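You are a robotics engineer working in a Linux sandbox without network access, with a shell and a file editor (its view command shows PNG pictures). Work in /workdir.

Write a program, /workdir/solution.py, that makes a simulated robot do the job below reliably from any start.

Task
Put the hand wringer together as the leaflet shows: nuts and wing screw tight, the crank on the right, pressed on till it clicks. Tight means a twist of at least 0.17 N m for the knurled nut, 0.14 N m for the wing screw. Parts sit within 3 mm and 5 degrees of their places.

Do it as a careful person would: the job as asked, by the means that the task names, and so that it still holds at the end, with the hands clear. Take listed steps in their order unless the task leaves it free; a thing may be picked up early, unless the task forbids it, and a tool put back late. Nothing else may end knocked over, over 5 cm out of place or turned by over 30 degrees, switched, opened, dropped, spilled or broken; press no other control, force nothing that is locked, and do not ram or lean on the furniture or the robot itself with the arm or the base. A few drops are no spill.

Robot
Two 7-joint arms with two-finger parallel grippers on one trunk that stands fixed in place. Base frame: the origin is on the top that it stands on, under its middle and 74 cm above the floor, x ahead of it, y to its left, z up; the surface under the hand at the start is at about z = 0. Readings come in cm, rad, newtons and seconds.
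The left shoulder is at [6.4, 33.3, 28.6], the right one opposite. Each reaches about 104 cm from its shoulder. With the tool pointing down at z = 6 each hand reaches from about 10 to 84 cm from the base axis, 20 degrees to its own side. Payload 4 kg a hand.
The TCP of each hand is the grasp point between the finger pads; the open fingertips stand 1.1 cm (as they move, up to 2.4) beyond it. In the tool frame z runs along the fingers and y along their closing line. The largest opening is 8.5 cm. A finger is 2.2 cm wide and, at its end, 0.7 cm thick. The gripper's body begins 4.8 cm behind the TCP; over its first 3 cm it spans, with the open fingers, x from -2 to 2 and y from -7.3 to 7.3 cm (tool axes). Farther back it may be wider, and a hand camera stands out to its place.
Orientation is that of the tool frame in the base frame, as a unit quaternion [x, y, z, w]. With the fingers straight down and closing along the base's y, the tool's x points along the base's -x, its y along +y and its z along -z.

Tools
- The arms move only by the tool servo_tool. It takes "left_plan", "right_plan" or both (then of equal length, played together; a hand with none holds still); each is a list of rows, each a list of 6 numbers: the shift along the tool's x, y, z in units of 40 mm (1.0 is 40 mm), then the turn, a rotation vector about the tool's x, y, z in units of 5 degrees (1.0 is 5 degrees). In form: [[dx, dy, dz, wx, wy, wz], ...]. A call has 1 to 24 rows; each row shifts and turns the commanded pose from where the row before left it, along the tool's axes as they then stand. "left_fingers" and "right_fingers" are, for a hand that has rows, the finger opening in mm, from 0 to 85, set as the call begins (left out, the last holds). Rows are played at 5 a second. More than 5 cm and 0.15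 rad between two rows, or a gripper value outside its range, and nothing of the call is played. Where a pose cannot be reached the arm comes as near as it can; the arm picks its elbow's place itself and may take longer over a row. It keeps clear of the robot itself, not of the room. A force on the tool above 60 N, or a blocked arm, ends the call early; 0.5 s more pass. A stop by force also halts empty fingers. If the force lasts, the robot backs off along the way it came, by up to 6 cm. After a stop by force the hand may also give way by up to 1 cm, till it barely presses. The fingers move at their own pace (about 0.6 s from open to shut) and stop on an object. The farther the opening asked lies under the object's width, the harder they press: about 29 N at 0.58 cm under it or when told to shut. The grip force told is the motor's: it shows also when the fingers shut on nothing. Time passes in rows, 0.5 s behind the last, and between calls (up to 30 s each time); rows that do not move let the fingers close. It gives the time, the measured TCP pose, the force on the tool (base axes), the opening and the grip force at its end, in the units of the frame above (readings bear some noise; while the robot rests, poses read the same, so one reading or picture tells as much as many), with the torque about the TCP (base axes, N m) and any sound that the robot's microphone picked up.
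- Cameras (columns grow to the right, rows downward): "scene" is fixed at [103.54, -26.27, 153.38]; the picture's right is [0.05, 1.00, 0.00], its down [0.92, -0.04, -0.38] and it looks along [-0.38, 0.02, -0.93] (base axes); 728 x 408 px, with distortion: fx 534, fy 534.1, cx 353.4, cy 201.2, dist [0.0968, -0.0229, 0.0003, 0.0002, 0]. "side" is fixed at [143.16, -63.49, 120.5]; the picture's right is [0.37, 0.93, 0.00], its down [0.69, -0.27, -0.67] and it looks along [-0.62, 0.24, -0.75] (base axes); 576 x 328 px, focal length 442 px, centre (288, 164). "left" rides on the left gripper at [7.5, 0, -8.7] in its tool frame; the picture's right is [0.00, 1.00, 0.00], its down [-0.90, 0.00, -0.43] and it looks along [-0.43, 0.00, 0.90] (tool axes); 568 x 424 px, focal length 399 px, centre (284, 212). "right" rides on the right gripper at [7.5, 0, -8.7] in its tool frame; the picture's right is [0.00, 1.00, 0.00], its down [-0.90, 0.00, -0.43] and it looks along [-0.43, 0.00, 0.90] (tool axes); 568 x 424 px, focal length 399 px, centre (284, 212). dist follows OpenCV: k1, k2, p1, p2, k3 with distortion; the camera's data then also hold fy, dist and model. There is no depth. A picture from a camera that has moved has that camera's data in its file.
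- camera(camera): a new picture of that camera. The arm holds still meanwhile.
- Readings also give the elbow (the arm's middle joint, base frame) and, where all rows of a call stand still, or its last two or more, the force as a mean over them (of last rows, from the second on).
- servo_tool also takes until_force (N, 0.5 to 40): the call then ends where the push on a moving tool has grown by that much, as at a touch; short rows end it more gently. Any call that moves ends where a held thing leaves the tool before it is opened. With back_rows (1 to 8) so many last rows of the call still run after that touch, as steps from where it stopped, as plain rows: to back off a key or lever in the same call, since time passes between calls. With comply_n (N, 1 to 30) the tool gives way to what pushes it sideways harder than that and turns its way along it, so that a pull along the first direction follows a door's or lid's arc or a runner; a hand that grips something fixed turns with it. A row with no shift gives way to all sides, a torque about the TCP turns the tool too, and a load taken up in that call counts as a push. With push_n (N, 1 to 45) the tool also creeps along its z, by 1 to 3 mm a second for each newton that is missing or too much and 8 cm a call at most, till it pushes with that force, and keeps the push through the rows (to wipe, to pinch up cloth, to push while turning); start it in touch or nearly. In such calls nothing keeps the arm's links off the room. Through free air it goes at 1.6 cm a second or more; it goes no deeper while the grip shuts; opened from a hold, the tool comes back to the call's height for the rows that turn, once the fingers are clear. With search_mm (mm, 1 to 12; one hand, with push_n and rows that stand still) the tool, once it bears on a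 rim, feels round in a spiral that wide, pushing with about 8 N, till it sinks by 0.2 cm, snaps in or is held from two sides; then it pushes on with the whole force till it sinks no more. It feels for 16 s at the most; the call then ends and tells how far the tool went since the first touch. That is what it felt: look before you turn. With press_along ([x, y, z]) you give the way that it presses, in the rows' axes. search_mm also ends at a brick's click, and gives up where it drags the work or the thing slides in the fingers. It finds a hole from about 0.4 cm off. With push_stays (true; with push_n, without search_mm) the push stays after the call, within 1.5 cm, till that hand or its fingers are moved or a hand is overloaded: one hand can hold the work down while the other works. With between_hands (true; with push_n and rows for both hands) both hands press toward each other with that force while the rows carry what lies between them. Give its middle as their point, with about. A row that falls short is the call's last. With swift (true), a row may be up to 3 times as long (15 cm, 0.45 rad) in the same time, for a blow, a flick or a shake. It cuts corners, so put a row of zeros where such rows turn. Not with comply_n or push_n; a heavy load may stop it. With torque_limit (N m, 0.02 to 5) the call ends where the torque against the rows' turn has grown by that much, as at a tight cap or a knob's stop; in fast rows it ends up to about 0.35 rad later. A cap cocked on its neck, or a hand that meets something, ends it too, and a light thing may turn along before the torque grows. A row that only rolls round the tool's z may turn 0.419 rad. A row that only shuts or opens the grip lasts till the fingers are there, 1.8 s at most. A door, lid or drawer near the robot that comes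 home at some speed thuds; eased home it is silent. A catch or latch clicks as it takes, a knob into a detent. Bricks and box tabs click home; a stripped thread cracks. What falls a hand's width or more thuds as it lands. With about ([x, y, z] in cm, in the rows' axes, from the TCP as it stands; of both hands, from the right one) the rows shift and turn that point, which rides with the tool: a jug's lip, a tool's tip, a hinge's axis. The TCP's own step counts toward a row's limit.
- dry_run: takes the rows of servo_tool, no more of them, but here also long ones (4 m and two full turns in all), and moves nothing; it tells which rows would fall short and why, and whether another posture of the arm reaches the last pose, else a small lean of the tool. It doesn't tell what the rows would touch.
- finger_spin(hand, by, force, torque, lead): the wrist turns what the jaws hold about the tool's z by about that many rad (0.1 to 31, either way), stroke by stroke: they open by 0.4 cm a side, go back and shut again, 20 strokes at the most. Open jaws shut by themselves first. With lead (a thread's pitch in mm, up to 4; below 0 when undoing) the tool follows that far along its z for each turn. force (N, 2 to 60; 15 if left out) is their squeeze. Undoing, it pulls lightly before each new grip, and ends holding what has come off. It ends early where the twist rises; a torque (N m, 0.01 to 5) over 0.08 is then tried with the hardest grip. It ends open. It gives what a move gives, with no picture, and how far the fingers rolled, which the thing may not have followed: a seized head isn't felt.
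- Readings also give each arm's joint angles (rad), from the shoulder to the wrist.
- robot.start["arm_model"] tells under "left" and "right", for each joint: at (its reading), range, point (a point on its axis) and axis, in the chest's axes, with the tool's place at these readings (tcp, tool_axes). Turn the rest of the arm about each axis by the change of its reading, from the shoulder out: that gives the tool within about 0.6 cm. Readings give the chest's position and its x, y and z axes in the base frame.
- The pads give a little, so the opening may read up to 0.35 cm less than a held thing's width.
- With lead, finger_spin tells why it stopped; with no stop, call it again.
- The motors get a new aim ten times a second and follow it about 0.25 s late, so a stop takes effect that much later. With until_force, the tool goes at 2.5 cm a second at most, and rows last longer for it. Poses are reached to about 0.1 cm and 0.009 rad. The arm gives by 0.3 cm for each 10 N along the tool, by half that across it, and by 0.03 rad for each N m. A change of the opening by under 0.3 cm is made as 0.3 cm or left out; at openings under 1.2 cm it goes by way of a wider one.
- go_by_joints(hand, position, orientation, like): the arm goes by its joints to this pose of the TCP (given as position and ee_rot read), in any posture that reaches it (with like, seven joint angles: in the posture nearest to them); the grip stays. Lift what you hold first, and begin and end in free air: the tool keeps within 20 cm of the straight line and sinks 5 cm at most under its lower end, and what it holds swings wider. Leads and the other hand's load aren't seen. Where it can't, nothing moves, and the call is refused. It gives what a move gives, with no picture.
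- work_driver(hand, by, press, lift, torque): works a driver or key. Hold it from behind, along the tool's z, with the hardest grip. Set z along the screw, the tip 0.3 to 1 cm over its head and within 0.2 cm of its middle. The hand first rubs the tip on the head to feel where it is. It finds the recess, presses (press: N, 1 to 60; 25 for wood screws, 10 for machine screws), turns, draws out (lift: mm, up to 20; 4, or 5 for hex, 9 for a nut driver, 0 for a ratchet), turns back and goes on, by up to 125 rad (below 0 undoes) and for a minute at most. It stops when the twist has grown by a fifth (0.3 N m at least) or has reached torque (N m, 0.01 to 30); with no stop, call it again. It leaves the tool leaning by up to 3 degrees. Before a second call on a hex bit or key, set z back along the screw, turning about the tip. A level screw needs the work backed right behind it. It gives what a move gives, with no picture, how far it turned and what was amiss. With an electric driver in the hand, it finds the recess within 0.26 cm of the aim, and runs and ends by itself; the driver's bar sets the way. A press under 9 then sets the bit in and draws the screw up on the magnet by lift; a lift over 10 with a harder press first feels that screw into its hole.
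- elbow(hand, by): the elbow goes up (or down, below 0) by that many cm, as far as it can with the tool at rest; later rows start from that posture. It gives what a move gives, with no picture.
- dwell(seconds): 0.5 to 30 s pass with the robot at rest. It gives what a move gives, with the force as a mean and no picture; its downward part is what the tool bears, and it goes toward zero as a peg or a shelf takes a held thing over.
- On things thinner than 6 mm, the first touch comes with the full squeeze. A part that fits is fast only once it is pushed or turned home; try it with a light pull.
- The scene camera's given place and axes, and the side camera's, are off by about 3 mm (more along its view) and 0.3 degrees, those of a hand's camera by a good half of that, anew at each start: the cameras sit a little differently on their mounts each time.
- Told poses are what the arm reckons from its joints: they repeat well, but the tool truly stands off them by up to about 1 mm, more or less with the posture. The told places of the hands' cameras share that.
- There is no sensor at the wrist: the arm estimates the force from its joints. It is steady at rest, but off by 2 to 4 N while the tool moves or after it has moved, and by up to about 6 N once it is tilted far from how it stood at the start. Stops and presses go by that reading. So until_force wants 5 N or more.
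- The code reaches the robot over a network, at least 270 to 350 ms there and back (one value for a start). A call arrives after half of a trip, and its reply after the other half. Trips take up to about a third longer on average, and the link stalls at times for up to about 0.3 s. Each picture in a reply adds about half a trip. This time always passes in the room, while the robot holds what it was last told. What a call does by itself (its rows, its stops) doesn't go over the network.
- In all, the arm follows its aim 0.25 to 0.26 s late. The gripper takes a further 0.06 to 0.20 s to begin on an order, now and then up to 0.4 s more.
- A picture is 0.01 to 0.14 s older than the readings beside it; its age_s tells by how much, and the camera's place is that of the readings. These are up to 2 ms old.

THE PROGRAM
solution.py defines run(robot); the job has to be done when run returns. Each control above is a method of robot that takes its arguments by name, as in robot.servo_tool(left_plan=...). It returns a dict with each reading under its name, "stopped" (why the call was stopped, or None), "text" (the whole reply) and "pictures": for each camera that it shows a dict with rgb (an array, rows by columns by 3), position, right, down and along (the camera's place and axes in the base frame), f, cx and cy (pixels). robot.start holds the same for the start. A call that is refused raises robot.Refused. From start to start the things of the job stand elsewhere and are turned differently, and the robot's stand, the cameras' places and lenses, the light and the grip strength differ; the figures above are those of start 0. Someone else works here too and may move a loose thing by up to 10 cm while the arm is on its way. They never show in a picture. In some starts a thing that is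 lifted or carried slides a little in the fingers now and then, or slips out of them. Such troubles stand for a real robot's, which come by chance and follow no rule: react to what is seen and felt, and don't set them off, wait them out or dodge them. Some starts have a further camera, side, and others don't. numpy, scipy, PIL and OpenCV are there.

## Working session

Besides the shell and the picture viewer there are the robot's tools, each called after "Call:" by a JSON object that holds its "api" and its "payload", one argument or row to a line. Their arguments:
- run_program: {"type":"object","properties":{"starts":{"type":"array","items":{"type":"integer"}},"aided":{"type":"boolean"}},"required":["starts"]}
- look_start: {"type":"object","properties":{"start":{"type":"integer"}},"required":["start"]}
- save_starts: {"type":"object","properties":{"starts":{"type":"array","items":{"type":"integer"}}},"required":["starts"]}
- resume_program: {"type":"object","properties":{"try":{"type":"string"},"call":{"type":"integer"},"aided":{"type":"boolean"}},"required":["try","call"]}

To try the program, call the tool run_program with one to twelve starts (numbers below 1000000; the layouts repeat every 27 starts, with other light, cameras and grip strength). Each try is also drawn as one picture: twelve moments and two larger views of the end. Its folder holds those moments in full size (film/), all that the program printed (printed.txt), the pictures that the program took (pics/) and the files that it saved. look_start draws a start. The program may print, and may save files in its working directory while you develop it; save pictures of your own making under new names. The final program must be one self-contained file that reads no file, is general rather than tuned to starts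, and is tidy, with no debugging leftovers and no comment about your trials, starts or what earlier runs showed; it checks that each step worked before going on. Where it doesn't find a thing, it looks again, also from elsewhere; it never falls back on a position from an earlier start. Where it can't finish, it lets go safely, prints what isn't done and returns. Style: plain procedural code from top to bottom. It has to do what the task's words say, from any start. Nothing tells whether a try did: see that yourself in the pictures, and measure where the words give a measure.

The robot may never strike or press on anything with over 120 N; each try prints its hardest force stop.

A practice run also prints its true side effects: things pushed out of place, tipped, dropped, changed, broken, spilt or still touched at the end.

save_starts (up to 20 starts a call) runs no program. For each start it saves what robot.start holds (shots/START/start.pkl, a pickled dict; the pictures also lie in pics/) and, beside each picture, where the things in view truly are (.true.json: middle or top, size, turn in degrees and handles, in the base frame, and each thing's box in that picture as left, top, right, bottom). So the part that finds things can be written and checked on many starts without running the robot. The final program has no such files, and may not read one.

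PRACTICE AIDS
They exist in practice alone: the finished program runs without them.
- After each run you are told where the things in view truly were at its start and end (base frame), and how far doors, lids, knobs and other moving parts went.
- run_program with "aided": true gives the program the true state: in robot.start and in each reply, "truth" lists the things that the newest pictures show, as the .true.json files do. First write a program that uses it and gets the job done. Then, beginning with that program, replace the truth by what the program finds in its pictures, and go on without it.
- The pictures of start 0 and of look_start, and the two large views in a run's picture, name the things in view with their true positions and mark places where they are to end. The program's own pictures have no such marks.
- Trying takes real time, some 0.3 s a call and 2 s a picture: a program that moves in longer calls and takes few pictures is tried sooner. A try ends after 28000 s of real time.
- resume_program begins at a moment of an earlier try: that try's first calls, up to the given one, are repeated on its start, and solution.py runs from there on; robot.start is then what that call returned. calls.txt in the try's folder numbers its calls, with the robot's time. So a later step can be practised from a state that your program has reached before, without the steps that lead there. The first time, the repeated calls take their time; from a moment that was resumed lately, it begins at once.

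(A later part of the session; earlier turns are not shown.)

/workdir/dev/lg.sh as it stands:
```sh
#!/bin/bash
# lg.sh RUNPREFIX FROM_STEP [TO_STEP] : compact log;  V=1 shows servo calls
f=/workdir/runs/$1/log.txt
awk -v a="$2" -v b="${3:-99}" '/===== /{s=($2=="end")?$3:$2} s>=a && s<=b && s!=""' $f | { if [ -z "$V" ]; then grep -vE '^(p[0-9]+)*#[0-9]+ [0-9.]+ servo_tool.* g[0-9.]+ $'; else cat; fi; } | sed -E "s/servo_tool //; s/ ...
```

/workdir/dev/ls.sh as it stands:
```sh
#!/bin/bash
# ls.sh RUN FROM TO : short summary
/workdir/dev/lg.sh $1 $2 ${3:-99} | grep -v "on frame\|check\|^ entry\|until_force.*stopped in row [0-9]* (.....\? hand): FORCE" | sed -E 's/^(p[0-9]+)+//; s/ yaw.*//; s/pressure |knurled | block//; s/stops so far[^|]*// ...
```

```bash
cd /workdir; cat src/b_parts.py; dev/ls.sh 034_start53 15 17 | head -90
```

```text
# ---------------------------------------------------------------- the wringer and the robot, as shapes

POST_X, POST_TOP, STUD_Y, PIN_X, PIN_Y, PIN_TOP, ROLLER_Z = 13., 20.47, 2.25, 7.5, 6.21, 11.52, 9.75

FRAME = shape(
    [box((-15.95, 15.95), (-7.97, 7.97), (0, 4.25)), box((-15.15, 15.15), (-7.35, 7.35), (4.25, 5.48))]
    + mirrored([np.r_[box((12.03, 13.97), (1.32, 3.07), (5.4, 19.98)), box((12.03, 13.97), (1.58, 3.07), (POST_TOP,))],
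                np.r_[box((12.03, 13.97), (3.07, 4.18), (5.4,)), box((12.03, 13.97), (3.07, 3.08), (8.84,))],
                box((3.04, 4.96), (3.07, 3.42), (5.4, 6.)),
                rod([(.59, 5.4), (.59, 10.14)], PIN_X, PIN_Y),
                rod([(.29, 10.14), (.29, 11.37), (.17, PIN_TOP)], PIN_X, PIN_Y, 12),
                rod([(.72, 5.4), (.72, 5.98)], 13.5, 5.8, 6)])
    + mirrored([box((12.03, 13.97), (-1.32, 1.32), (5.4, 7.86)), box((11.18, 12.03), (-1.18, 1.18), (5.4, 6.))], 'x')
    + [rod([(.3, POST_TOP), (.3, 22.63), (.2, 22.73)], end * POST_X, end * STUD_Y, 12) for end in (1, -1)],
    spacing=.4)
LEAFLET = shape([apply(turn(x=60), box((-21, 21), (0, 30.2), (-.2, 0)))], spacing=1.)
PAN = shape([box((-10.8, 10.8), (-2.7, 2.7), (0, .2))] + mirrored([box((-10.5, 10.5), (2.69, 2.9), (0, 1.57))], 'y')
            + mirrored([box((10.79, 11), (-2.4, 2.4), (0, 1.57))], 'x')
            + mirrored([np.r_[box((10.5,), (2.69, 2.9), (0, 1.57)), box((10.79, 11), (2.4,), (0, 1.57)),
                              box((10.85,), (2.75,), (0, 1.57))]]), spacing=.3)
BEARING = shape([box((-1.45, 1.45), (-1.24, 1.24), (0, 1.4))]
                + mirrored([np.r_[box((-1.45, 1.45), (.55, 1.24), (1.4,)), box((-1.45, 1.45), (.7, 1.24), (5.65,))]], 'y')
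                + mirrored([box((1.07, 1.45), (1.24, 1.79), (0, 5.65))]), spacing=.2)
ROLLER_SOLIDS = [along_x(rod([(1.7, -11.36), (1.8, -11.26), (1.8, 11.26), (1.7, 11.36)], sides=32)),
                 along_x(rod([(.49, -14.75), (.49, 14.75)], sides=16))]
SHORT_ROLLER = shape(ROLLER_SOLIDS, spacing=.4)
LONG_ROLLER = shape(ROLLER_SOLIDS + [along_x(rod([(.73, 14.68), (.73, 15.)], sides=16)),
                                     along_x(rod([(.49, 15.), (.49, 16.73)], sides=16))], spacing=.4)
BLOCK = shape([box((-1.45, 1.45), (-1.24, 1.24), (0, 1.78)), rod([(.35, 1.78), (.35, 2.88), (.25, 3.)], sides=16)]
              + mirrored([box((1.07, 1.45), (1.24, 1.79), (0, 1.78))]), spacing=.2)
SPRING = shape([rod([(.72, 0), (.82, .2), (.82, 2.), (.72, 2.2)])], [(0, 0, 0, .58), (0, 0, 2.2, .58)], spacing=.2)
BAR = shape([box((-14.47, 14.47), (-1.14, 1.14), (0, .9)), box((-11.9, 11.9), (-1.66, 1.66), (.22, .68)),
             rod([(.25, .9), (.25, 1.5)], sides=12)])
PAD = shape([rod([(1.18, 0), (1.18, .9), (1.06, 1.)])], [(0, 0, 0, .3)], spacing=.2)
TOP_BAR = shape([box((-9.55, 9.55), (-1.65, 1.65), (0, 1.15)), rod([(1.15, 1.15), (1.15, 2.)])]
                + mirrored([np.r_[box((9.55,), (-1.65, 1.65), (0, 1.15)), box((11.5, 14.52), (-3.09, 3.09), (0, 1.15))]], 'x'),
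                [(0, 0, 2., .43), (POST_X, STUD_Y, 1.15, .34), (-POST_X, -STUD_Y, 1.15, .34)])
NUT = shape([rod([(.85, 0), (.85, .5)]), rod([(1.14, .5), (1.23, .59), (1.23, 1.51), (1.14, 1.6)])],
            [(0, 0, 0, .33), (0, 0, 1.6, .33)], spacing=.2)
BALL = rod([(np.cos(angle), np.sin(angle)) for angle in np.radians(range(-75, 76, 30))], sides=12)
WING_SCREW = shape([rod([(.86, 0), (.86, 2.28), (.76, 2.38)]), rod([(.4, -2.8), (.4, 0)], sides=12),
                    (box((-1.87, 1.87), (-.28, .28), (1.14, 1.97))[:, None] + .3 * BALL).reshape(-1, 3)], spacing=.2)
HOLDER = shape([box((-1.18, 1.18), (-1.18, 1.18), (0, 3.15))])
BOARD = shape([box((-10, 10), (-2.6, 2.6), (0, 1.1))], [(PIN_X, 0, 1.1, .34), (-PIN_X, 0, 1.1, .34)])
CRANK = shape([along_x(rod([(.98, 0), (.98, 2.61)])), box((2., 2.58), (0, 7.55), (-.6, .6)),
               along_x(rod([(.76, 2.58), (.98, 5.), (.96, 7.25), (.7, 7.5)], 6.81))], spacing=.2)
CRANK.inner = np.r_[box((.5, 1.3, 2.1), (-.5, 0, .5), (0,)), box((2.3,), np.arange(1, 6, .33), (.2,))]
CRADLE = shape([box((-10, 10), (-2.5, 2.5), (0, .4))] + mirrored([box((8.2, 9.4), (1, 2.4), (.4, 1.5))]), spacing=.5)

HANDS = ('right', 'left')
OPEN, UPPER_ARM, FOREARM, WRIST = 8.5, 42.1, 31.4, 31.
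CAMERA = pose((7.5, 0, -8.7), Rotation.from_matrix([[0, -.9026, -.4304], [1, 0, 0], [0, -.4304, .9026]]).as_matrix())
POLE = shift(-.3, 0, 11) @ turn(y=-14.7)
TRUNK = shape([rod([(4.6, 0), (4.6, 3), (3.4, 10)], sides=12), apply(POLE, box((-9, 5.5), (-2.7, 2.7), (-2.5, 0))),
               apply(POLE, rod([(2.4, 0), (2.4, 80)], sides=12))], spacing=1.)
LIMB = shape([rod([(2.5, -4.6), (4.8, -2), (4.8, 14), (2.5, 16.6)], sides=10)], spacing=2.)


def tips_of(opening):
    """How far the fingertips stand beyond the TCP."""
    return np.sqrt(5.75 ** 2 - (opening / 2 - .57) ** 2) - 3.32


def finger(inner, outer, tip, half=1.1):
    angles = np.radians([0, 22.5, 45, 67.5, 90])
    outline = [(half, tip - 3.73)] + list(zip(half - .48 + .48 * np.cos(angles), tip - .48 + .48 * np.sin(angles)))
    return np.concatenate([box((-x, x), (inner, outer), (z,)) for x, z in outline])


@lru_cache(None)
def hand_shape(millimetres):
    """The gripper at this opening, with its camera and the wrist, in the tool frame."""
    y, tip = millimetres / 20, tips_of(millimetres / 10)
    pivot = tip - 4.43

    def link(half, *joints):
        return np.concatenate([along_x(rod([(.6, -half), (.6, half)], *joint, sides=8)) for joint in joints])

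    return shape(mirrored([finger(y, y + .68, tip),
                           np.r_[box((-.8, .8), (y + .6,), (tip - .4,)), box((-.8, .8), (y + .6, y + 1.35), (tip - 1.6, pivot))],
                           link(1.95, (y + .75, pivot), (1.27, -7.75)),
                           link(1.4, (y + .75, pivot), (y + 2.65, pivot - .4), (6.3, -6.2 - .62 * y), (3.1, -8.4))], 'y')
                 + [np.r_[box((-2, 2), (-2, 2), (-4.8,)), box((-2, 2), (-4.2, 4.2), (-7.8,))],
                    rod([(4.2, -7.8), (4.8, -14), (4.8, -36)], sides=12), box((-5.5, -3), (-2, 2), (-8.3, -12.2)),
                    box((3, 10), (-1.4, 1.4), (-9.4, -12)), box((8, 10), (-1.4, 1.4), (-8.2, -9.4)),
                    box((3.3, 8.2), (-4.7, 4.7), (-13.3, -17))], spacing=.5)


def hand_at(opening, T):
    return hand_shape(round(min(opening, OPEN) * 10)), T


def resting(form, x=0, y=0, z=0):
    """A shape turned so, on the table."""
    return shift(z=-apply(turn(x, y, z), form.corners)[:, 2].min()) @ turn(x, y, z)


def grips(width, place, rolls=(0, 180), slides=(0,), leans=(0, 12, -12, 24, -24, 36, -36), bite=.6, cost=0., axes=np.eye(4)):
    """Ways to hold a part for its seat: tool poses in its axes, with the fingertips bite beyond the place."""
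    return [Record(width=width, cost=cost + abs(lean) / 12 + abs(slide), seats=True,
                   T=shift(*place) @ axes @ turn(z=roll) @ shift(slide) @ turn(y=lean) @ DOWN @ shift(z=bite - tips_of(width)))
            for slide in slides for roll in rolls for lean in leans]


def tipping_grips(form, width, place, rolls=(0, 180), seats=()):
    """Ways to hold a part from all round, with the fingertips clear of each side on which it may lie.

    seats: the leans that also do for its seat."""
    holds = []
    for roll, lean in itertools.product(rolls, range(-180, 180, 15)):
        corners = apply(turn(z=-roll) @ shift(*-np.array(place)), form.corners)
        T = turn(y=lean) @ DOWN @ shift(z=.6 - tips_of(width))
        tips = apply(T, finger(0, 0, tips_of(width)))
        back = np.where(T[:3, 2] > .45, np.minimum(corners.max(0) - .18 - tips.max(0), 0),
                        np.where(T[:3, 2] < -.45, np.maximum(corners.min(0) + .18 - tips.min(0), 0), 0))
        holds.append(Record(width=width, cost=4., seats=abs(lean) in seats, T=shift(*place) @ turn(z=roll) @ pose(back) @ T))
    return holds


def pinches(width, way, xs=(0,), ys=(0,), zs=(0,)):
    """Places where the fingers can close on a part that way."""
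    return [(width, place, np.array(way)) for place in box(xs, ys, zs)]


def round_pinches(width, axis, **places):
    return [pinch for angle in range(0, 180, 15) for pinch in pinches(width, (aligned(axis) @ turn(z=angle))[:3, 0], **places)]


def kind(form, colour, holds=(), pinches=(), turns=2, ready=(np.eye(4),), sides=({},), twin=None, mark=None):
    """turns: how often it looks the same in a turn (0: always); ready: how it is laid out at first; sides: how it can
    lie on the table; twin: a turn that leaves its outline the same; mark: the edges that tell it from its twin."""
    if twin is not None and mark is None:
        holds = holds + [Record(**{**vars(hold), 'T': twin @ hold.T}) for hold in holds if hold.seats]
    return Record(form=form, colour=colour, holds=holds, pinches=pinches, turns=turns, ready=ready, twin=twin,
                  mark=None if mark is None else only(form, mark), rests=[resting(form, **angles) for angles in sides],
                  poses=np.array([hold.T for hold in holds]), long=bool(holds) and form.radius > 8)


def round_kind(form, colour, width, height, **options):
    holds = grips(width, (0, 0, height), ALL_ROUND, (0, .45, -.45)) + tipping_grips(form, width, form.middle, ALL_ROUND)
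    places = round_pinches(width, Z, zs=[form.middle[2]]) + pinches(form.high[2], Z, zs=[form.middle[2]])
    return kind(form, colour, holds, places, 0, **{'sides': ({}, dict(y=90)), **options})


def slide_kind(form, colour, height, aside, middle, heights):
    holds = (grips(2.9, (0, 0, height), ACROSS) + grips(3.58, (0, 0, aside), slides=(1, -1), cost=2)
             + tipping_grips(form, 2.9, (0, 0, middle), ACROSS) + tipping_grips(form, 3.58, (0, 0, middle)))
    places = (pinches(2.9, X, zs=heights) + pinches(3.58, Y, (-1.1, 1.1), zs=heights)
              + pinches(form.high[2], Z, zs=[form.middle[2]]))
    return kind(form, colour, holds, places, sides=({}, dict(x=90), dict(y=90), dict(x=180)))


X, Y, Z = np.eye(3)
ACROSS, ALL_ROUND, ALONG = (90, 270), range(0, 360, 15), np.arange(-8.4, 8.5, 2.8)
KINDS = {
    'frame': kind(FRAME, 'green'),
    'leaflet': kind(LEAFLET, 'print', turns=1, ready=[shift(z=.6)]),
    'cradle': kind(CRADLE, 'black'),
    'holder': kind(HOLDER, 'black'),
    'top bar': kind(TOP_BAR, 'green', grips(3.3, (0, 0, .85)),
                    pinches(3.3, Y, ALONG, zs=[.6]) + pinches(1.15, Z, (-3, 3), zs=[.58])),
    'feed board': kind(BOARD, 'wood', grips(5.2, (0, 0, .85)),
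                       pinches(5.2, Y, ALONG, zs=[.55]) + pinches(1.1, Z, (-3, 0, 3), (-1.5, 1.5), [.55])),
    'long roller': kind(LONG_ROLLER, 'pale', grips(3.6, (0, 0, 0), bite=1.1), round_pinches(3.6, X, xs=ALONG), 1,
                        [shift(z=2.2)], twin=turn(z=180), mark=LONG_ROLLER.points[:, 0] > 14.6),
    'short roller': kind(SHORT_ROLLER, 'pale', grips(3.6, (0, 0, 0), slides=(0, 1.3, -1.3), bite=1.1),
                         round_pinches(3.6, X, xs=ALONG), ready=[shift(z=2.2)]),
    'drip pan': kind(PAN, 'pale', grips(5.8, (0, 0, 1.)),
                     pinches(5.8, Y, ALONG, zs=[.8]) + pinches(.2, Y, ALONG, (-2.8, 2.8), [1.])),
    'pressure bar': kind(BAR, 'pale', grips(3.35, (0, 0, .8)),
                         pinches(3.35, Y, ALONG, zs=[.45]) + pinches(.9, Z, (-2.2, 2.2), zs=[.45])),
    'crank': kind(CRANK, 'green', [hold for y in (3., 3.8) for hold in grips(
        .58, (2.29, y, 0), leans=(0, 14, -14, 22, -22), bite=.35, cost=y / 3, axes=turn(x=180) @ turn(z=90))],
        pinches(.58, X, [2.29], (2.6, 4.2)) + pinches(1.2, Z, [2.29], [3.4]) + round_pinches(1.96, X, xs=[1.])
        + round_pinches(1.95, X, xs=[5.8], ys=[6.81]), 1, [resting(CRANK), resting(CRANK, x=180)], (dict(x=180),)),
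    'pressure block': slide_kind(BLOCK, 'red', 1.1, 1.1, .9, [.9]),
    'spring': round_kind(SPRING, 'blue', 1.7, 1.6, twin=shift(z=2.2) @ turn(x=180)),
    'thrust pad': round_kind(PAD, 'orange', 2.35, .85, twin=shift(z=1) @ turn(x=180),
                             mark=np.linalg.norm(PAD.points, axis=1) < .5),
    'knurled nut': round_kind(NUT, 'brass', 2.46, 1.1, sides=({}, dict(y=90), dict(x=180))),
    'bearing block': slide_kind(BEARING, 'black', 4.95, 4.5, 2.8, (.9, 2.8, 4.7)),
    'wing screw': kind(WING_SCREW, 'black', grips(1.72, (0, 0, 1.5))
                       + grips(4.4, (0, 0, 1.7), ACROSS, cost=1) + tipping_grips(WING_SCREW, 4.4, (0, 0, 1.55), ACROSS, (45, 60)),
                       pinches(1.72, Y, zs=[1.2]) + pinches(4.35, X, zs=[1.55]) + round_pinches(.8, Z, zs=[-1.5]),
                       2, [shift(z=3.15)], (dict(x=90), dict(x=180))),
}
PAIRS = ('feed board', 'pressure block', 'spring', 'knurled nut', 'bearing block')
STANDS = {'long roller': 'cradle', 'short roller': 'cradle', 'wing screw': 'holder'}


===== 15 -1 call 871 clock 2314.4 cpu 246 wall 3018
plan feed board right 0.0 [-26.39 -4.9 2.31] [-179.98 -0.03 -169.62]
#874 2322.6 elbow {hand: right, by: 30} [-26.38 -4.98 8.26] [179.97 -0.28 -169.37] F[0.3, -0.2, 1.2] w8.53 g0.0 right hand out of reach, approached as
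#881 2336.1 {right: 14} [-5.06 -12.44 8.78] [159.52 -0.08 179.98] F[-0.5, 1.0, 0.0] w4.56 g0.1 stopped in row 14 (right hand): the held thing left the
MISHAP the feed board has slipped out of the fingers
#885 2344.1 elbow {hand: right, by: 30} [-5.68 -9.58 26.92] [179.97 -0.09 106.01] F[-0.2, 0.6, -0.4] w8.53 g0.0 right hand out of reach, approached as
 guesses feed board 15 [(0.75, [-6.5, -10.1, 3.0]), (0.66, [-6.7, -10.2, 3.3]), (0.0, [-4.9, -12.2, 7.1])]
#895 2360.6 elbow {hand: right, by: 30} [0.54 -16.6 24.7 ] [-179.79 19.8 -44.15] F[-0.7, 1.0, 1.1] w8.53 g0.0 right hand out of reach, approached as f
 inspect feed board 3 askew 0.95 1.0 [-6.48 -9.14 2.56] [90.06 0.01 0.32] level 0.09 [-6.76 -11.2 -0. ] [-0.02 0.03 -3.06]
plan feed board right 1.0 [-36.56 5.11 2.27] [-179.98 11.93 -175.4 ]
#913 2407.5 elbow {hand: left, by: 30} [16.22 -18.71 30.72] [-139.03 20.53 23.64] F[-1.5, 0.9, -0.1] w8.53 g0.1 left hand out of reach, approached as 
 stop 0.0 short -0.11 [-0.01 -0.07 -0.14] err 0.3 0.07 TRUE feed board [-0.07 -6.5 12.89] off [0. -0.02 0.04] tilt 21
 sits feed board 0.93 0.88 short 0.5 [0. -6.24 10.19] [-0.01 -0.04 0.11]
===== 16 1 call 924 clock 2418.3 cpu 260 wall 3122
none feed board
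#925 2432.2 elbow {hand: left, by: 30} [16.22 -18.71 30.72] [-139.02 20.36 23.73] F[-1.6, 1.0, 0.0] w8.53 g0.1 left hand out of reach, approached as f
 inspect feed board 3 askew 0.96 1.0 [-3.22 -8.17 2.57] [90.35 0.04 0.35] level 0.0 False
none feed board
 inspect feed board 3 askew 0.96 1.0 [-6.46 -9.02 2.54] [90.16 -0.06 0.19] level 0.0 False
none feed board
#982 2551.7 elbow {hand: right, by: 30} [14.31 -11.56 17.09] [164.57 43.75 -27.85] F[-0.1, 0.0, 0.6] w8.53 g0.1 right hand out of reach, approached as
 inspect feed board 3 askew 0.97 1.0 [-2.99 -8.94 2.47] [90.09 0.13 0.36] level 0.0 False
none feed board
 inspect feed board 3 askew 0.95 1.0 [-6.38 -9.03 2.58] [90.27 0.02 0.24] level 0.0 False
none feed board
 inspect feed board 3 askew 0.92 1.0 [-9.74 -8.23 2.57] [90.15 0.04 0.13] level 0.05 [-9.31 -11.12 -0. ] [-0.02 0.02 -10.47]
MISHAP the feed board cannot be taken up
 guesses feed board 15 [(0.81, [-9.5, -8.7, 4.0]), (0.91, [-9.8, -8.8, 2.6])]
 inspect feed board 3 askew 0.95 1.0 [-9.73 -8.22 2.58] [90.26 -0.06 0.14] level 0.0 False
none feed board
#1044 2693.8 {right: 9, push_n: 6, press_along: [0.7067396903993798, 0.00864080826268536, 0.7074209117963338]} [-12.98 -10.11 7.66] [-179.36 44.42 -14
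#1045 2694.8 {right: 4} [-12.94 -10.15 7.67] [-179.51 44.41 -147.79] F[0.3, 2.2, 1.9] w0.0 g27.7 right hand out of reach, approached as far as the arm
 inspect feed board 3 askew 0.97 1.0 [-11.97 -8.82 2.57] [90.18 0.02 0.17] level 0.0 False
none feed board
 inspect feed board 3 askew 0.97 1.0 [-15.5 -8.85 2.58] [90.24 0.05 -0.16] level 0.0 False
none feed board
rescue feed board right 1.1 -0.98
 put down [40.45 -6. 2.63] [90.32 -0.14 90. ] 0.25
#1095 2796.8 elbow {hand: right, by: 30} [42.02 -4.9 26.2 ] [179.89 0.03 45.68] F[1.1, 0.9, 0.1] w8.47 g0.0 right hand out of reach, approached as far
 inspect feed board 3 askew 0.97 1.0 [40.53 -6.12 2.49] [89.87 0.03 89.78] level 0.23 [39.42 -8.4 -0.02] [-0.02 -0.01 -90.19]
none feed board
#1110 2824.0 {right: 9, until_force: 20} [41.09 -6.1 8.2 ] [-179.77 0. -90.04] F[-0.2, 1.8, -0.1] w0.41 g0.1 stopped in row 6 (right hand): the held t
MISHAP the feed board has slipped out of the fingers
 guesses feed board 15 [(0.33, [43.0, -7.1, 0.5]), (0.89, [41.2, -6.2, 2.6]), (0.77, [40.8, -5.4, 6.2]), (0.58, [41.3, -6.2, 5.0])]
 inspect feed board 3 askew 0.95 1.0 [40.65 -6.14 2.55] [89.87 0.08 89.8 ] level 0.16 [42.9 -7.17 -0.02] [-0.02 -0.02 -92.57]
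none feed board
 guesses feed board 15 [(0.2, [43.1, -6.4, 0.5]), (0.89, [41.2, -6.2, 2.6]), (0.99, [41.2, -6.2, 2.5])]
#1140 2873.3 elbow {hand: right, by: 30} [41.65 -15.79 24.18] [-174.68 19.31 -73.4 ] F[0.4, 1.5, 0.4] w8.53 g0.0 right hand out of reach, approached a
 inspect feed board 3 askew 0.95 1.0 [40.65 -6.15 2.56] [89.88 0.13 89.81] level 0.18 [42.72 -6.04 -0.03] [-0.02 -0.02 -90.18]
MISHAP something has been moved near the feed board
none feed board
#1148 2887.2 elbow {hand: right, by: 30} [40.32 -6.5 16.07] [179.99 -0.03 -119.73] F[-0.9, 1.5, -0.2] w8.53 g0.0 right hand out of reach, approached a
 guesses feed board 15 [(0.19, [43.0, -4.2, 0.5]), (0.89, [41.2, -6.2, 2.6]), (0.98, [41.2, -6.2, 2.5])]
#1153 2894.4 elbow {hand: right, by: 30} [39.53 -6.7 26.15] [-179.8 0.14 -164.36] F[-1.0, 1.3, 0.0] w8.53 g0.1 right hand out of reach, approached as 
#1155 2896.2 elbow {hand: right, by: 30} [39.53 -6.7 26.15] [-179.8 0.14 -164.36] F[-1.1, 1.2, 0.0] w8.53 g0.1 right hand out of reach, approached as 
#1161 2907.2 elbow {hand: right, by: 30} [41.72 -15.84 24.16] [-174.4 19.18 -72.94] F[-0.8, 2.1, 0.4] w8.53 g0.1 right hand out of reach, approached a
 inspect feed board 3 askew 0.95 1.0 [40.66 -6.16 2.55] [89.89 0.11 89.81] level 0.13 [42.94 -4.13 -0.03] [-0.02 -0.02 -88.1 ]
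MISHAP something has been moved near the feed board
none feed board
#1169 2922.2 elbow {hand: right, by: 30} [40.33 -6.49 16.02] [179.97 -0.14 -119.62] F[0.8, 2.1, 0.1] w8.53 g0.1 right hand out of reach, approached as
 guesses feed board 15 [(0.2, [43.0, -6.5, 0.5]), (0.89, [41.2, -6.2, 2.6]), (0.99, [41.2, -6.2, 2.6])]
 inspect feed board 3 askew 0.94 1.0 [40.65 -6.15 2.54] [89.85 0.08 89.82] level 0.14 [42.95 -7.2 -0.02] [-0.02 -0.02 -92.25]
MISHAP something has been moved near the feed board
none feed board
#1187 2953.6 elbow {hand: right, by: 30} [40.27 -6.44 16.04] [-179.8 -0.17 -119.62] F[0.5, 1.3, -0.4] w8.53 g0.1 right hand out of reach, approached a
 guesses feed board 15 [(0.18, [43.1, -4.1, 0.5]), (0.89, [41.2, -6.2, 2.6]), (0.98, [41.2, -6.2, 2.5])]
 inspect feed board 3 askew 0.93 1.0 [40.66 -6.15 2.53] [89.83 0.08 89.82] level 0.17 [42.96 -7.16 -0.02] [-0.02 -0.02 -92.2 ]
MISHAP something has been moved near the feed board
none feed board
 guesses feed board 15 [(0.2, [43.0, -6.4, 0.5]), (0.9, [41.2, -6.2, 2.6]), (0.99, [41.2, -6.2, 2.6])]
 inspect feed board 3 askew 0.95 1.0 [40.65 -6.16 2.58] [89.85 0.07 89.83] level 0.19 [42.96 -6.2 -0.02] [-0.02 -0.02 -92.28]
MISHAP something has been moved near the feed board
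none feed board
#1218 3009.4 elbow {hand: right, by: 30} [41.58 -9.31 13.99] [179.9 6.71 -84.82] F[-0.9, 1.6, 0.3] w8.53 g0.0 right hand out of reach, approached as f
 guesses feed board 15 [(0.13, [42.8, 0.2, 0.5]), (0.89, [41.2, -6.2, 2.6]), (0.99, [41.2, -6.2, 2.5])]
 inspect feed board 3 askew 0.95 1.0 [40.65 -6.16 2.54] [89.84 0.09 89.8 ] level 0.17 [42.71 -4.23 -0.02] [-0.02 -0.02 -90.16]
MISHAP something has been moved near the feed board
none feed board
#1236 3040.3 elbow {hand: right, by: 30} [41.54 -9.35 13.9 ] [-179.83 6.46 -84.7 ] F[-0.7, 2.0, 1.5] w8.53 g0.1 right hand out of reach, approached as
 guesses feed board 15 [(0.18, [43.0, -6.4, 0.5]), (0.89, [41.2, -6.2, 2.5]), (0.99, [41.2, -6.2, 2.5])]
#1251 3063.1 elbow {hand: right, by: 30} [41.61 -15.76 24.12] [-174.32 19.13 -73.09] F[-0.6, 2.6, 1.5] w8.53 g0.1 right hand out of reach, approached 
 inspect feed board 3 askew 0.95 1.0 [40.66 -6.16 2.53] [89.84 0.04 89.79] level 0.18 [42.73 -3.87 -0.03] [-0.02 -0.02 -90.17]
MISHAP something has been moved near the feed board
none feed board
 guesses feed board 15 [(0.21, [43.0, -6.5, 0.5]), (0.89, [41.2, -6.2, 2.6]), (0.99, [41.2, -6.2, 2.6])]
 inspect feed board 3 askew 0.95 1.0 [40.66 -6.14 2.55] [89.86 0.13 89.82] level 0.17 [42.86 -7.16 -0.02] [-0.03 -0.02 -89. ]
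MISHAP something has been moved near the feed board
none feed board
#1272 3102.6 elbow {hand: right, by: 30} [41.53 -9.29 13.9 ] [-179.79 6.56 -84.96] F[0.8, 1.5, 1.1] w8.53 g0.1 right hand out of reach, approached as 
 guesses feed board 15 [(0.2, [43.0, -6.5, 0.5]), (0.9, [41.2, -6.2, 2.6]), (0.99, [41.2, -6.2, 2.5])]
```

```bash
cd /workdir; cat src/c_seeing.py
```

```text
# ---------------------------------------------------------------- finding shapes in pictures

# hue from and to (degrees), least and most saturation, least and most brightness (the table's is 1)
COLOURS = {'green': (95, 175, .14, 1, .1, 2), 'red': (345, 374, .33, 1, .15, 2), 'blue': (195, 240, .2, 1, .1, 2),
           'orange': (14, 36, .3, 1, .3, 2), 'brass': (30, 62, .38, 1, .15, 2), 'wood': (22, 56, .17, .75, .4, 2),
           'black': (0, 360, 0, .25, 0, .56), 'pale': (0, 360, 0, .22, .45, 9)}
FINGER_COLOUR = (57, 51, 43)


def balanced(image, tint):
    """A picture's colours with the table as white. A channel that is burnt out counts as at least as bright as the others."""
    burnt, image = image > 247, image / tint
    level = np.where(burnt.all(2), image.max(2), (image * ~burnt).sum(2) / np.maximum((~burnt).sum(2), 1))
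    image = np.maximum(image, burnt * level[..., None])
    pixels = image[::3, ::3].reshape(-1, 3)
    grey = pixels[(np.ptp(pixels, axis=1) < .25 * pixels.max(1)) & (pixels.max(1) > 70)]
    return np.float32(image / (np.median(grey, 0) if len(grey) > 200 else 180))


def view_of(shot, bodies, tint=1.):
    """A picture without its distortion, its camera, and the bodies of the robot that stand in it."""
    rgb, focal, centre = shot['rgb'], shot['f'], np.array([shot['cx'], shot['cy']]) - .5
    if 'dist' in shot:
        lens = np.array([[focal, 0, centre[0]], [0, shot.get('fy', focal), centre[1]], [0, 0, 1]])
        grid = cv2.initUndistortRectifyMap(lens, np.array(shot['dist']), None, np.c_[lens[:, 0], (0, focal, 0), lens[:, 2]],
                                           rgb.shape[1::-1], cv2.CV_32FC1)
        rgb = cv2.remap(rgb, *grid, cv2.INTER_CUBIC, borderMode=cv2.BORDER_REPLICATE)
    image = cv2.GaussianBlur(rgb.astype(np.float32), (0, 0), .7)
    change = np.hypot(*[np.linalg.norm(np.gradient(image, axis=axis), axis=2) for axis in (0, 1)])
    axes = Rotation.from_matrix(np.array([shot['right'], shot['down'], shot['along']]).T).as_matrix()
    hsv = cv2.cvtColor(balanced(image, tint), cv2.COLOR_RGB2HSV)
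    grain = max(2., 2 * np.median(change[image.min(2) < 245]))
    corners = cv2.cornerMinEigenVal(hsv[..., 2], 3) > .0003
    window = (int(8 * focal / max(shot['position'][2], 20)),) * 2
    printed = cv2.blur(np.float32(corners & (hsv[..., 1] < .3) & (hsv[..., 2] > .6)), window) > .17
    return Record(image=image, hsv=hsv, grain=grain, printed=printed, focal=focal, centre=centre,
                  size=np.array(rgb.shape[1::-1]), T=pose(shot['position'], axes), bodies=bodies)


def project(view, points):
    seen = apply(inv(view.T), points)
    return seen[:, :2] / np.maximum(seen[:, 2:], .1) * view.focal + view.centre


def on_level(view, pixels, z):
    rays = np.c_[(pixels - view.centre) / view.focal, np.ones(len(pixels))] @ view.T[:3, :3].T
    return view.T[:3, 3] + rays * (z - view.T[2, 3]) / np.minimum(rays[:, 2:], -.05)


def in_sight(view, points, others=()):
    pixels = project(view, points)
    seen = ((pixels > 4) & (pixels < view.size - 5)).all(1)
    seen[seen] = ~hidden(points[seen], view.T[:3, 3], view.bodies + list(others))
    return seen


def coloured(view, colour, pixels):
    columns, rows = np.round(pixels).astype(int).T
    if colour == 'print':
        return view.printed[rows, columns]
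    first, last, *limits = COLOURS[colour]
    hue, saturation, value = view.hsv[rows, columns].T
    last = last + 12 * (view.image[rows, columns, 0] > 247)
    return (((hue - first) % 360 <= last - first) & (saturation >= limits[0]) & (saturation <= limits[1])
            & (value >= limits[2]) & (value <= limits[3]))


def facing(form, eye):
    """The edge points that make an outline or a sharp edge toward the eye."""
    one, other = ((eye - form.points) * form.ones).sum(1), ((eye - form.points) * form.others).sum(1)
    return np.flatnonzero((one * other < 0) | (form.sharp & (one > 0) & (other > 0)))


def outline(view, form, T, others):
    some = facing(form, apply(inv(T), view.T[:3, 3]))
    return some[in_sight(view, apply(T, form.points[some]), [(form, T)] + list(others))]


def nearest_edges(view, form, T, some, reach):
    """For each edge point: the way across its edge in the picture, how far off an edge shows, and how clearly."""
    pixels = project(view, apply(T, form.points[some]))
    along = unit(project(view, apply(T, form.points[some] + .01 * form.tangents[some])) - pixels)
    across = np.c_[along[:, 1], -along[:, 0]]
    steps = np.arange(-np.ceil(reach) - 1, np.ceil(reach) + 1.1, .5)
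    lines = [cv2.remap(view.image, np.float32((pixels + side * along)[:, None] + steps[:, None] * across[:, None]),
                       None, cv2.INTER_LINEAR, borderMode=cv2.BORDER_REPLICATE) for side in (-1.5, 0, 1.5)]
    change = np.linalg.norm(sum(lines)[:, 2:] - sum(lines)[:, :-2], axis=2) / 3
    askew = np.linalg.norm(lines[2] - lines[0], axis=2)[:, 2:-2] / 3
    before, peak, after, steps = change[:, :-2], change[:, 1:-1], change[:, 2:], steps[2:-2]
    clear = np.where((peak > before) & (peak >= after) & (peak > view.grain) & (askew < .6 * peak), peak, 0)
    best = np.arange(len(some)), (clear / (clear + 12) * np.exp(-.5 * (steps / reach) ** 2)).argmax(1)
    offsets = steps[best[1]] + .25 * (before - after)[best] / np.minimum((before + after - 2 * peak)[best], -1e-6)
    return across, np.where(clear[best] > 0, offsets, 0), clear[best] / (clear[best] + 8)


def pixels_per_cm(view, form, T):
    return view.focal / np.linalg.norm(apply(T, form.middle) - view.T[:3, 3])


def fit(form, T, views, slack, others=(), reach=.5, pivot=None):
    """Moves a shape onto its edges in the views. slack: how far it may be off along and about the pivot's axes."""
    pivot = T if pivot is None else pivot
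    stiffness, step = np.diag(1 / np.maximum(slack, 1e-3) ** 2), np.zeros(6)

    def placed(change):
        return pivot @ twist(change) @ inv(pivot) @ T

    for stage, share in enumerate((1, .7, .45, .25, .12, 0)):
        if stage % 3 == 0:
            outlines = [(view, outline(view, form, placed(step), others)) for view in views]
        rows = []
        for view, some in outlines:
            if len(some) > 3:
                span = max(1.5, share * reach * pixels_per_cm(view, form, T))
                across, offsets, weights = nearest_edges(view, form, placed(step), some, span)
                at = np.array([(project(view, apply(placed(step + nudge), form.points[some])) * across).sum(1)
                               for nudge in np.r_[np.zeros((1, 6)), np.eye(6) * .01]])
                rows.append(np.c_[(at[1:] - at[0]).T / .01, offsets, weights * min(1, 9 / np.sqrt(len(some))),
                                  np.full(len(some), span)])
        if not rows:
            break
        slopes, (offsets, weights, spans) = np.concatenate(rows)[:, :6], np.concatenate(rows)[:, 6:].T
        change = np.zeros(6)
        for width in (1, .5, .3):
            trusted = slopes.T * (weights ** 2 / (1 + ((offsets - slopes @ change) / (width * spans)) ** 2))
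            change = np.linalg.solve(trusted @ slopes + stiffness, trusted @ offsets - stiffness @ step)
        step = step + change
    return placed(step)


def support(form, T, views, others=(), colour=None, across=(0, 0, 0)):
    """How well the views bear a shape out, from 0 to 1, and how much of its outline they have in sight.

    With across, edges that run that way do not count."""
    found, tinted, in_view = [], [], 0.
    for view in views:
        some = outline(view, form, T, others)
        if len(some) > 3:
            span = 1 + .03 * pixels_per_cm(view, form, T)
            _, offsets, weights = nearest_edges(view, form, T, some, span)
            found += list(((weights > 0) & (np.abs(offsets) < span))[np.abs(form.tangents[some] @ (across @ T[:3, :3])) < .7])
            in_view = max(in_view, len(some) / len(facing(form, apply(inv(T), view.T[:3, 3]))))
            if colour:
                points = apply(T, form.inner)
                tinted += list(coloured(view, colour, project(view, points[in_sight(view, points, others)])))
    if not found:
        return 0., 0.
    return np.mean(found) * (min(1., np.mean(tinted) / .75) if len(tinted) > 5 else 1.), in_view


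def edge_pixels(view):
    """The edges of a picture: pixels, and the way they run."""
    slopes = [np.int16(cv2.Sobel(view.image, cv2.CV_32F, *order)) for order in ((1, 0), (0, 1))]
    rows, columns = np.nonzero(cv2.Canny(*slopes, 5 * view.grain, 8 * view.grain, L2gradient=True))
    dx, dy = (slope[rows, columns].astype(float) for slope in slopes)
    channel = np.arange(len(rows)), (dx ** 2 + dy ** 2).argmax(1)
    return np.c_[columns, rows].astype(float), unit(np.c_[-dy[channel], dx[channel]])


def candidates(sort, rest, views, centre, span, others):
    """Poses of a shape that rests so, within span of the centre: the likeliest by its level edges and its colour first."""
    form = sort.form
    cell = float(np.clip(form.radius / 20, .16, .35))
    some = facing(form, apply(inv(rest), (0, 0, 1000)))
    some = some[~hidden(form.points[some], apply(inv(rest), (0, 0, 1000)), [(form, np.eye(4))])]
    tangents = form.tangents[some] @ rest[:3, :3].T
    level = np.random.default_rng(0).permutation(np.flatnonzero(np.abs(tangents[:, 2]) < .3))[:90]
    edges, ways = apply(rest, form.points[some][level]), bearing_of(tangents[level].T)
    inner = apply(rest, form.inner[:0 if sort.colour == 'pale' else 24])
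    points, layer = np.r_[edges, inner], max(1.5, form.radius / 6)
    heights = np.r_[np.round(edges[:, 2] * 2) / 2, np.round(inner[:, 2] / layer) * layer]
    border = int(np.linalg.norm(points[:, :2], axis=1).max() / cell) + 2
    inside = 2 * int(span / cell) + 1
    size, corner = inside + 2 * border, np.array(centre[:2]) - (inside // 2 + border) * cell
    grid = corner + cell * np.indices((size, size)).reshape(2, -1).T
    coarse = corner + 4 * cell * (np.indices((size // 4 + 1,) * 2).reshape(2, -1).T + .5)
    maps = {}
    for z in set(heights):
        hits, looks = np.zeros((13, size, size), np.uint8), np.zeros((size, size), np.uint8)
        for view in views:
            seen = in_sight(view, np.c_[coarse, np.full(len(coarse), z)], others).reshape(size // 4 + 1, -1)
            seen = seen.repeat(4, 0).repeat(4, 1)[:size, :size]
            looks += seen
            if z in heights[:len(edges)]:
                if not hasattr(view, 'edges'):
                    view.edges = edge_pixels(view)
                spots = on_level(view, view.edges[0], z)
                runs = bearing_of((on_level(view, view.edges[0] + view.edges[1], z) - spots).T) / 15
                i, j = np.round((spots[:, :2] - corner) / cell).astype(int).T
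                keep = (i >= 0) & (j >= 0) & (i < size) & (j < size)
                marks = np.zeros((12, size, size), np.uint8)
                for side in (-.5, .5):
                    marks[np.round(runs[keep] + side).astype(int) % 12, i[keep], j[keep]] = 1
                hits[:12] += np.array([cv2.dilate(mark, np.ones((3, 3))) for mark in marks]) * seen
            if z in heights[len(edges):]:
                pixels = project(view, np.c_[grid[seen.ravel()], np.full(seen.sum(), z)])
                hits[12][seen] += coloured(view, sort.colour, np.clip(pixels, 0, view.size - 1))
        maps[z] = np.uint8((hits + np.float32(.1)) / (looks + np.float32(.3)) * 40)
    turns = sort.turns if rest[2, 2] > .99 else 1
    yaws = np.arange(0, 360 / turns, np.degrees(1.5 / (border - 2))) if turns else [0.]
    best, best_yaw = np.zeros((inside, inside), np.uint16), np.zeros((inside, inside))
    for yaw in yaws:
        score = np.zeros((inside, inside), np.uint16)
        cues = np.r_[np.round((ways + yaw) / 15).astype(int) % 12, np.full(len(inner), 12)]
        cells = np.round(apply(turn(z=yaw), points)[:, :2] / cell).astype(int) + border
        for (i, j), z, cue in zip(cells, heights, cues):
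            score += maps[z][cue, i:i + inside, j:j + inside] * np.uint8(3 if cue == 12 else 1)
        best_yaw[score > best] = yaw
        best = np.maximum(best, score)
    while best.any():
        i, j = np.unravel_index(best.argmax(), best.shape)
        yield shift(*(corner + cell * (np.array([i, j]) + border))) @ turn(z=best_yaw[i, j]) @ rest
        clear = int(min(1.5, form.radius) / cell)
        best[max(0, i - clear):i + clear + 1, max(0, j - clear):j + clear + 1] = 0


ON_TABLE = (1, 1, .02, .1, .1, 15)


def judged(sort, T, views, others):
    """A find's support, how much of it is in sight, and its pose. Long edges are common, so its ends have to show too."""
    score, in_view = support(sort.form, T, views, others, sort.colour)
    if sort.long and in_view > .6:
        score = min(score, support(sort.form, T, views, others, across=T[:3, 0])[0] + .3)
    return score, in_view, T


def settled(sort, T, views, others, reach=.5, slack=ON_TABLE):
    """A resting shape, fitted to the views and judged."""
    return judged(sort, fit(sort.form, T, views, slack, others, reach, pose(apply(T, sort.form.middle))), views, others)


def all_pixels(view, stride=1):
    return np.indices(view.size[::-1])[::-1, ::stride, ::stride].transpose(1, 2, 0)


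def patches(view, colour, known, others):
    """Where the view shows patches of a colour, apart from the known bodies: on the table or on the others."""
    grid, eye = all_pixels(view, 2), view.T[:3, 3]
    mask = np.uint8(coloured(view, colour, grid.reshape(-1, 2))).reshape(grid.shape[:2])
    cell = 2 * eye[2] / view.focal
    kernel = np.ones((int(.5 / cell) + 1,) * 2, np.uint8)
    mask = cv2.morphologyEx(mask, cv2.MORPH_CLOSE, kernel)
    mask[mask > 0] = ~hidden(on_level(view, grid[mask > 0], 0), eye, view.bodies + known)
    _, _, sizes, centres = cv2.connectedComponentsWithStats(cv2.morphologyEx(mask, cv2.MORPH_OPEN, kernel))
    spots = []
    for area, centre in zip(sizes[1:, 4] * cell ** 2, centres[1:]):
        if .7 < area < 90:
            ray = np.linspace(eye, on_level(view, 2 * centre[None], 0)[0], 200)[1:]
            spots.append(ray[~hidden(ray, eye, others)][-1] + 1.2 * unit(ray[0] - ray[1]))
    return spots


def cue_maps(view, colour, point, others):
    """How far each pixel is from an edge, for eight ways that it may run, and from the colour; and whether
    something hides what lies there as deep in the picture as the point."""
    (pixels, runs), (breadth, height), coarse = edge_pixels(view), view.size, all_pixels(view, 4)
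    marks, (columns, rows) = np.ones((9, height, breadth), np.uint8), np.int32(pixels.T)
    for side in (-.5, .5):
        marks[np.round(bearing_of(runs.T) / 22.5 + side).astype(int) % 8, rows, columns] = 0
    marks[8] = ~coloured(view, colour, all_pixels(view).reshape(-1, 2)).reshape(height, breadth)
    rays = np.insert((coarse.reshape(-1, 2) - view.centre) / view.focal, 2, 1, axis=1)
    covered = hidden(apply(view.T, rays * apply(inv(view.T), point)[2]), view.T[:3, 3], view.bodies + others)
    covered = covered.reshape(coarse.shape[:2]).repeat(4, 0).repeat(4, 1)[:height, :breadth]
    covered[[0, -1]], covered[:, [0, -1]] = True, True
    return np.array([cv2.distanceTransform(mark, cv2.DIST_L2, 3) for mark in marks]), covered


def likeness(form, some, axes, middles, view, maps, blur):
    """For many poses of a shape at once: how near these points of its edges come to edges and to its colour."""
    offsets, eyes = form.points[some] - form.middle, ((view.T[:3, 3] - middles)[:, None] @ axes)[:, 0]
    one, other = (eyes @ faces[some].T - dot(offsets, faces[some]).T for faces in (form.ones, form.others))
    shown = (one * other < 0) | (form.sharp[some] & (one > 0) & (other > 0))
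    to_camera = axes.transpose(0, 2, 1) @ view.T[:3, :3]
    seen, runs = (offsets - eyes[:, None]) @ to_camera, form.tangents[some] @ to_camera
    flat = seen[..., :2] / seen[..., 2:]
    columns, rows = np.clip(flat * view.focal + view.centre + .5, 0, view.size - 1).astype(int).transpose(2, 0, 1)
    way = np.round(bearing_of((runs[..., :2] - flat * runs[..., 2:]).T).T / 22.5).astype(int) % 8
    edge, tint = (1 / (1 + (maps[0][cue, rows, columns] * seen[..., 2] / view.focal / blur) ** 2) for cue in (way, 8))
    edge, tint = np.where(maps[1][rows, columns], .4, (edge, tint))
    return ((edge * shown).sum(1) / (shown.sum(1) + 1) + .3) * tint.mean(1)


def tumbled(sort, T, views, others, spread=.6):
    """A part near T that may lie askew, a small one any way up: fitted to the views by breeding poses, and judged."""
    form, chance, middle = sort.form, np.random.default_rng(0), apply(T, sort.form.middle)
    maps = [cue_maps(view, sort.colour, middle, others) for view in views]
    ends_first = np.argsort(chance.uniform(size=len(form.points)) * (.4 + sort.long * np.abs(form.tangents[:, 0])))
    some, count = ends_first[:max(120, len(form.points) // 6)], 1500
    levers = np.sqrt(form.radius ** 2 - (form.high - form.middle) ** 2) + .3
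    angles = min(spread, 1.5) * 3 / levers if sort.long else 9
    axes = T[:3, :3] @ Rotation.from_rotvec(chance.normal(size=(count, 3)) * angles).as_matrix()
    middles, best = middle + chance.normal(size=(count, 3)) * spread, []
    for blur in np.geomspace(.6 + spread / 3, .08, 16):
        family, count = 1 + 1600 // count, int(count * .72)
        strides = chance.normal(size=(len(axes), family, 6)) * chance.uniform(0, blur, (len(axes), family, 1))
        strides[:, 0] = 0
        middles = (middles[:, None] + strides[..., :3]).reshape(-1, 3)
        axes = axes.repeat(family, 0) @ Rotation.from_rotvec(strides[..., 3:].reshape(-1, 3) * 1.5 / levers).as_matrix()
        scores = sum(likeness(form, some, axes, middles, view, cues, blur) for view, cues in zip(views, maps))
        scores -= np.maximum(-(axes[:, 2] @ (form.points[some] - form.middle).T).min(1) - middles[:, 2], 0)
        scores -= sort.long * (axes[:, 2, 2] < -.3)
        heirs = scores.reshape(-1, family).argmax(1) + np.arange(0, len(scores), family)
        heirs = heirs[np.argsort(-scores[heirs])[:count]]
        axes, middles = axes[heirs], middles[heirs]
    starts = [pose(middle, rotation) for rotation, middle in zip(axes, middles)]
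    for _ in range(3 if sort.long and spread < 1 else 1):
        best += [judged(sort, fit(form, T @ pose(-form.middle), views, (.25, .25, .25, 6, 4, 4), others, .2 + sort.long / 8, T),
                        views, others) for T in starts]
        best = [max(best, key=lambda one: one[0] - sort.long * min(.1, np.arccos(np.clip(one[2][2, 2], -1, 1)) / 6))]
        starts = [shift(z=z) @ best[0][2] @ pose(form.middle) @ turn(x=roll) for roll in range(-24, 25, 12) for z in (-.5, 0, .5)]
    return best[0]
```

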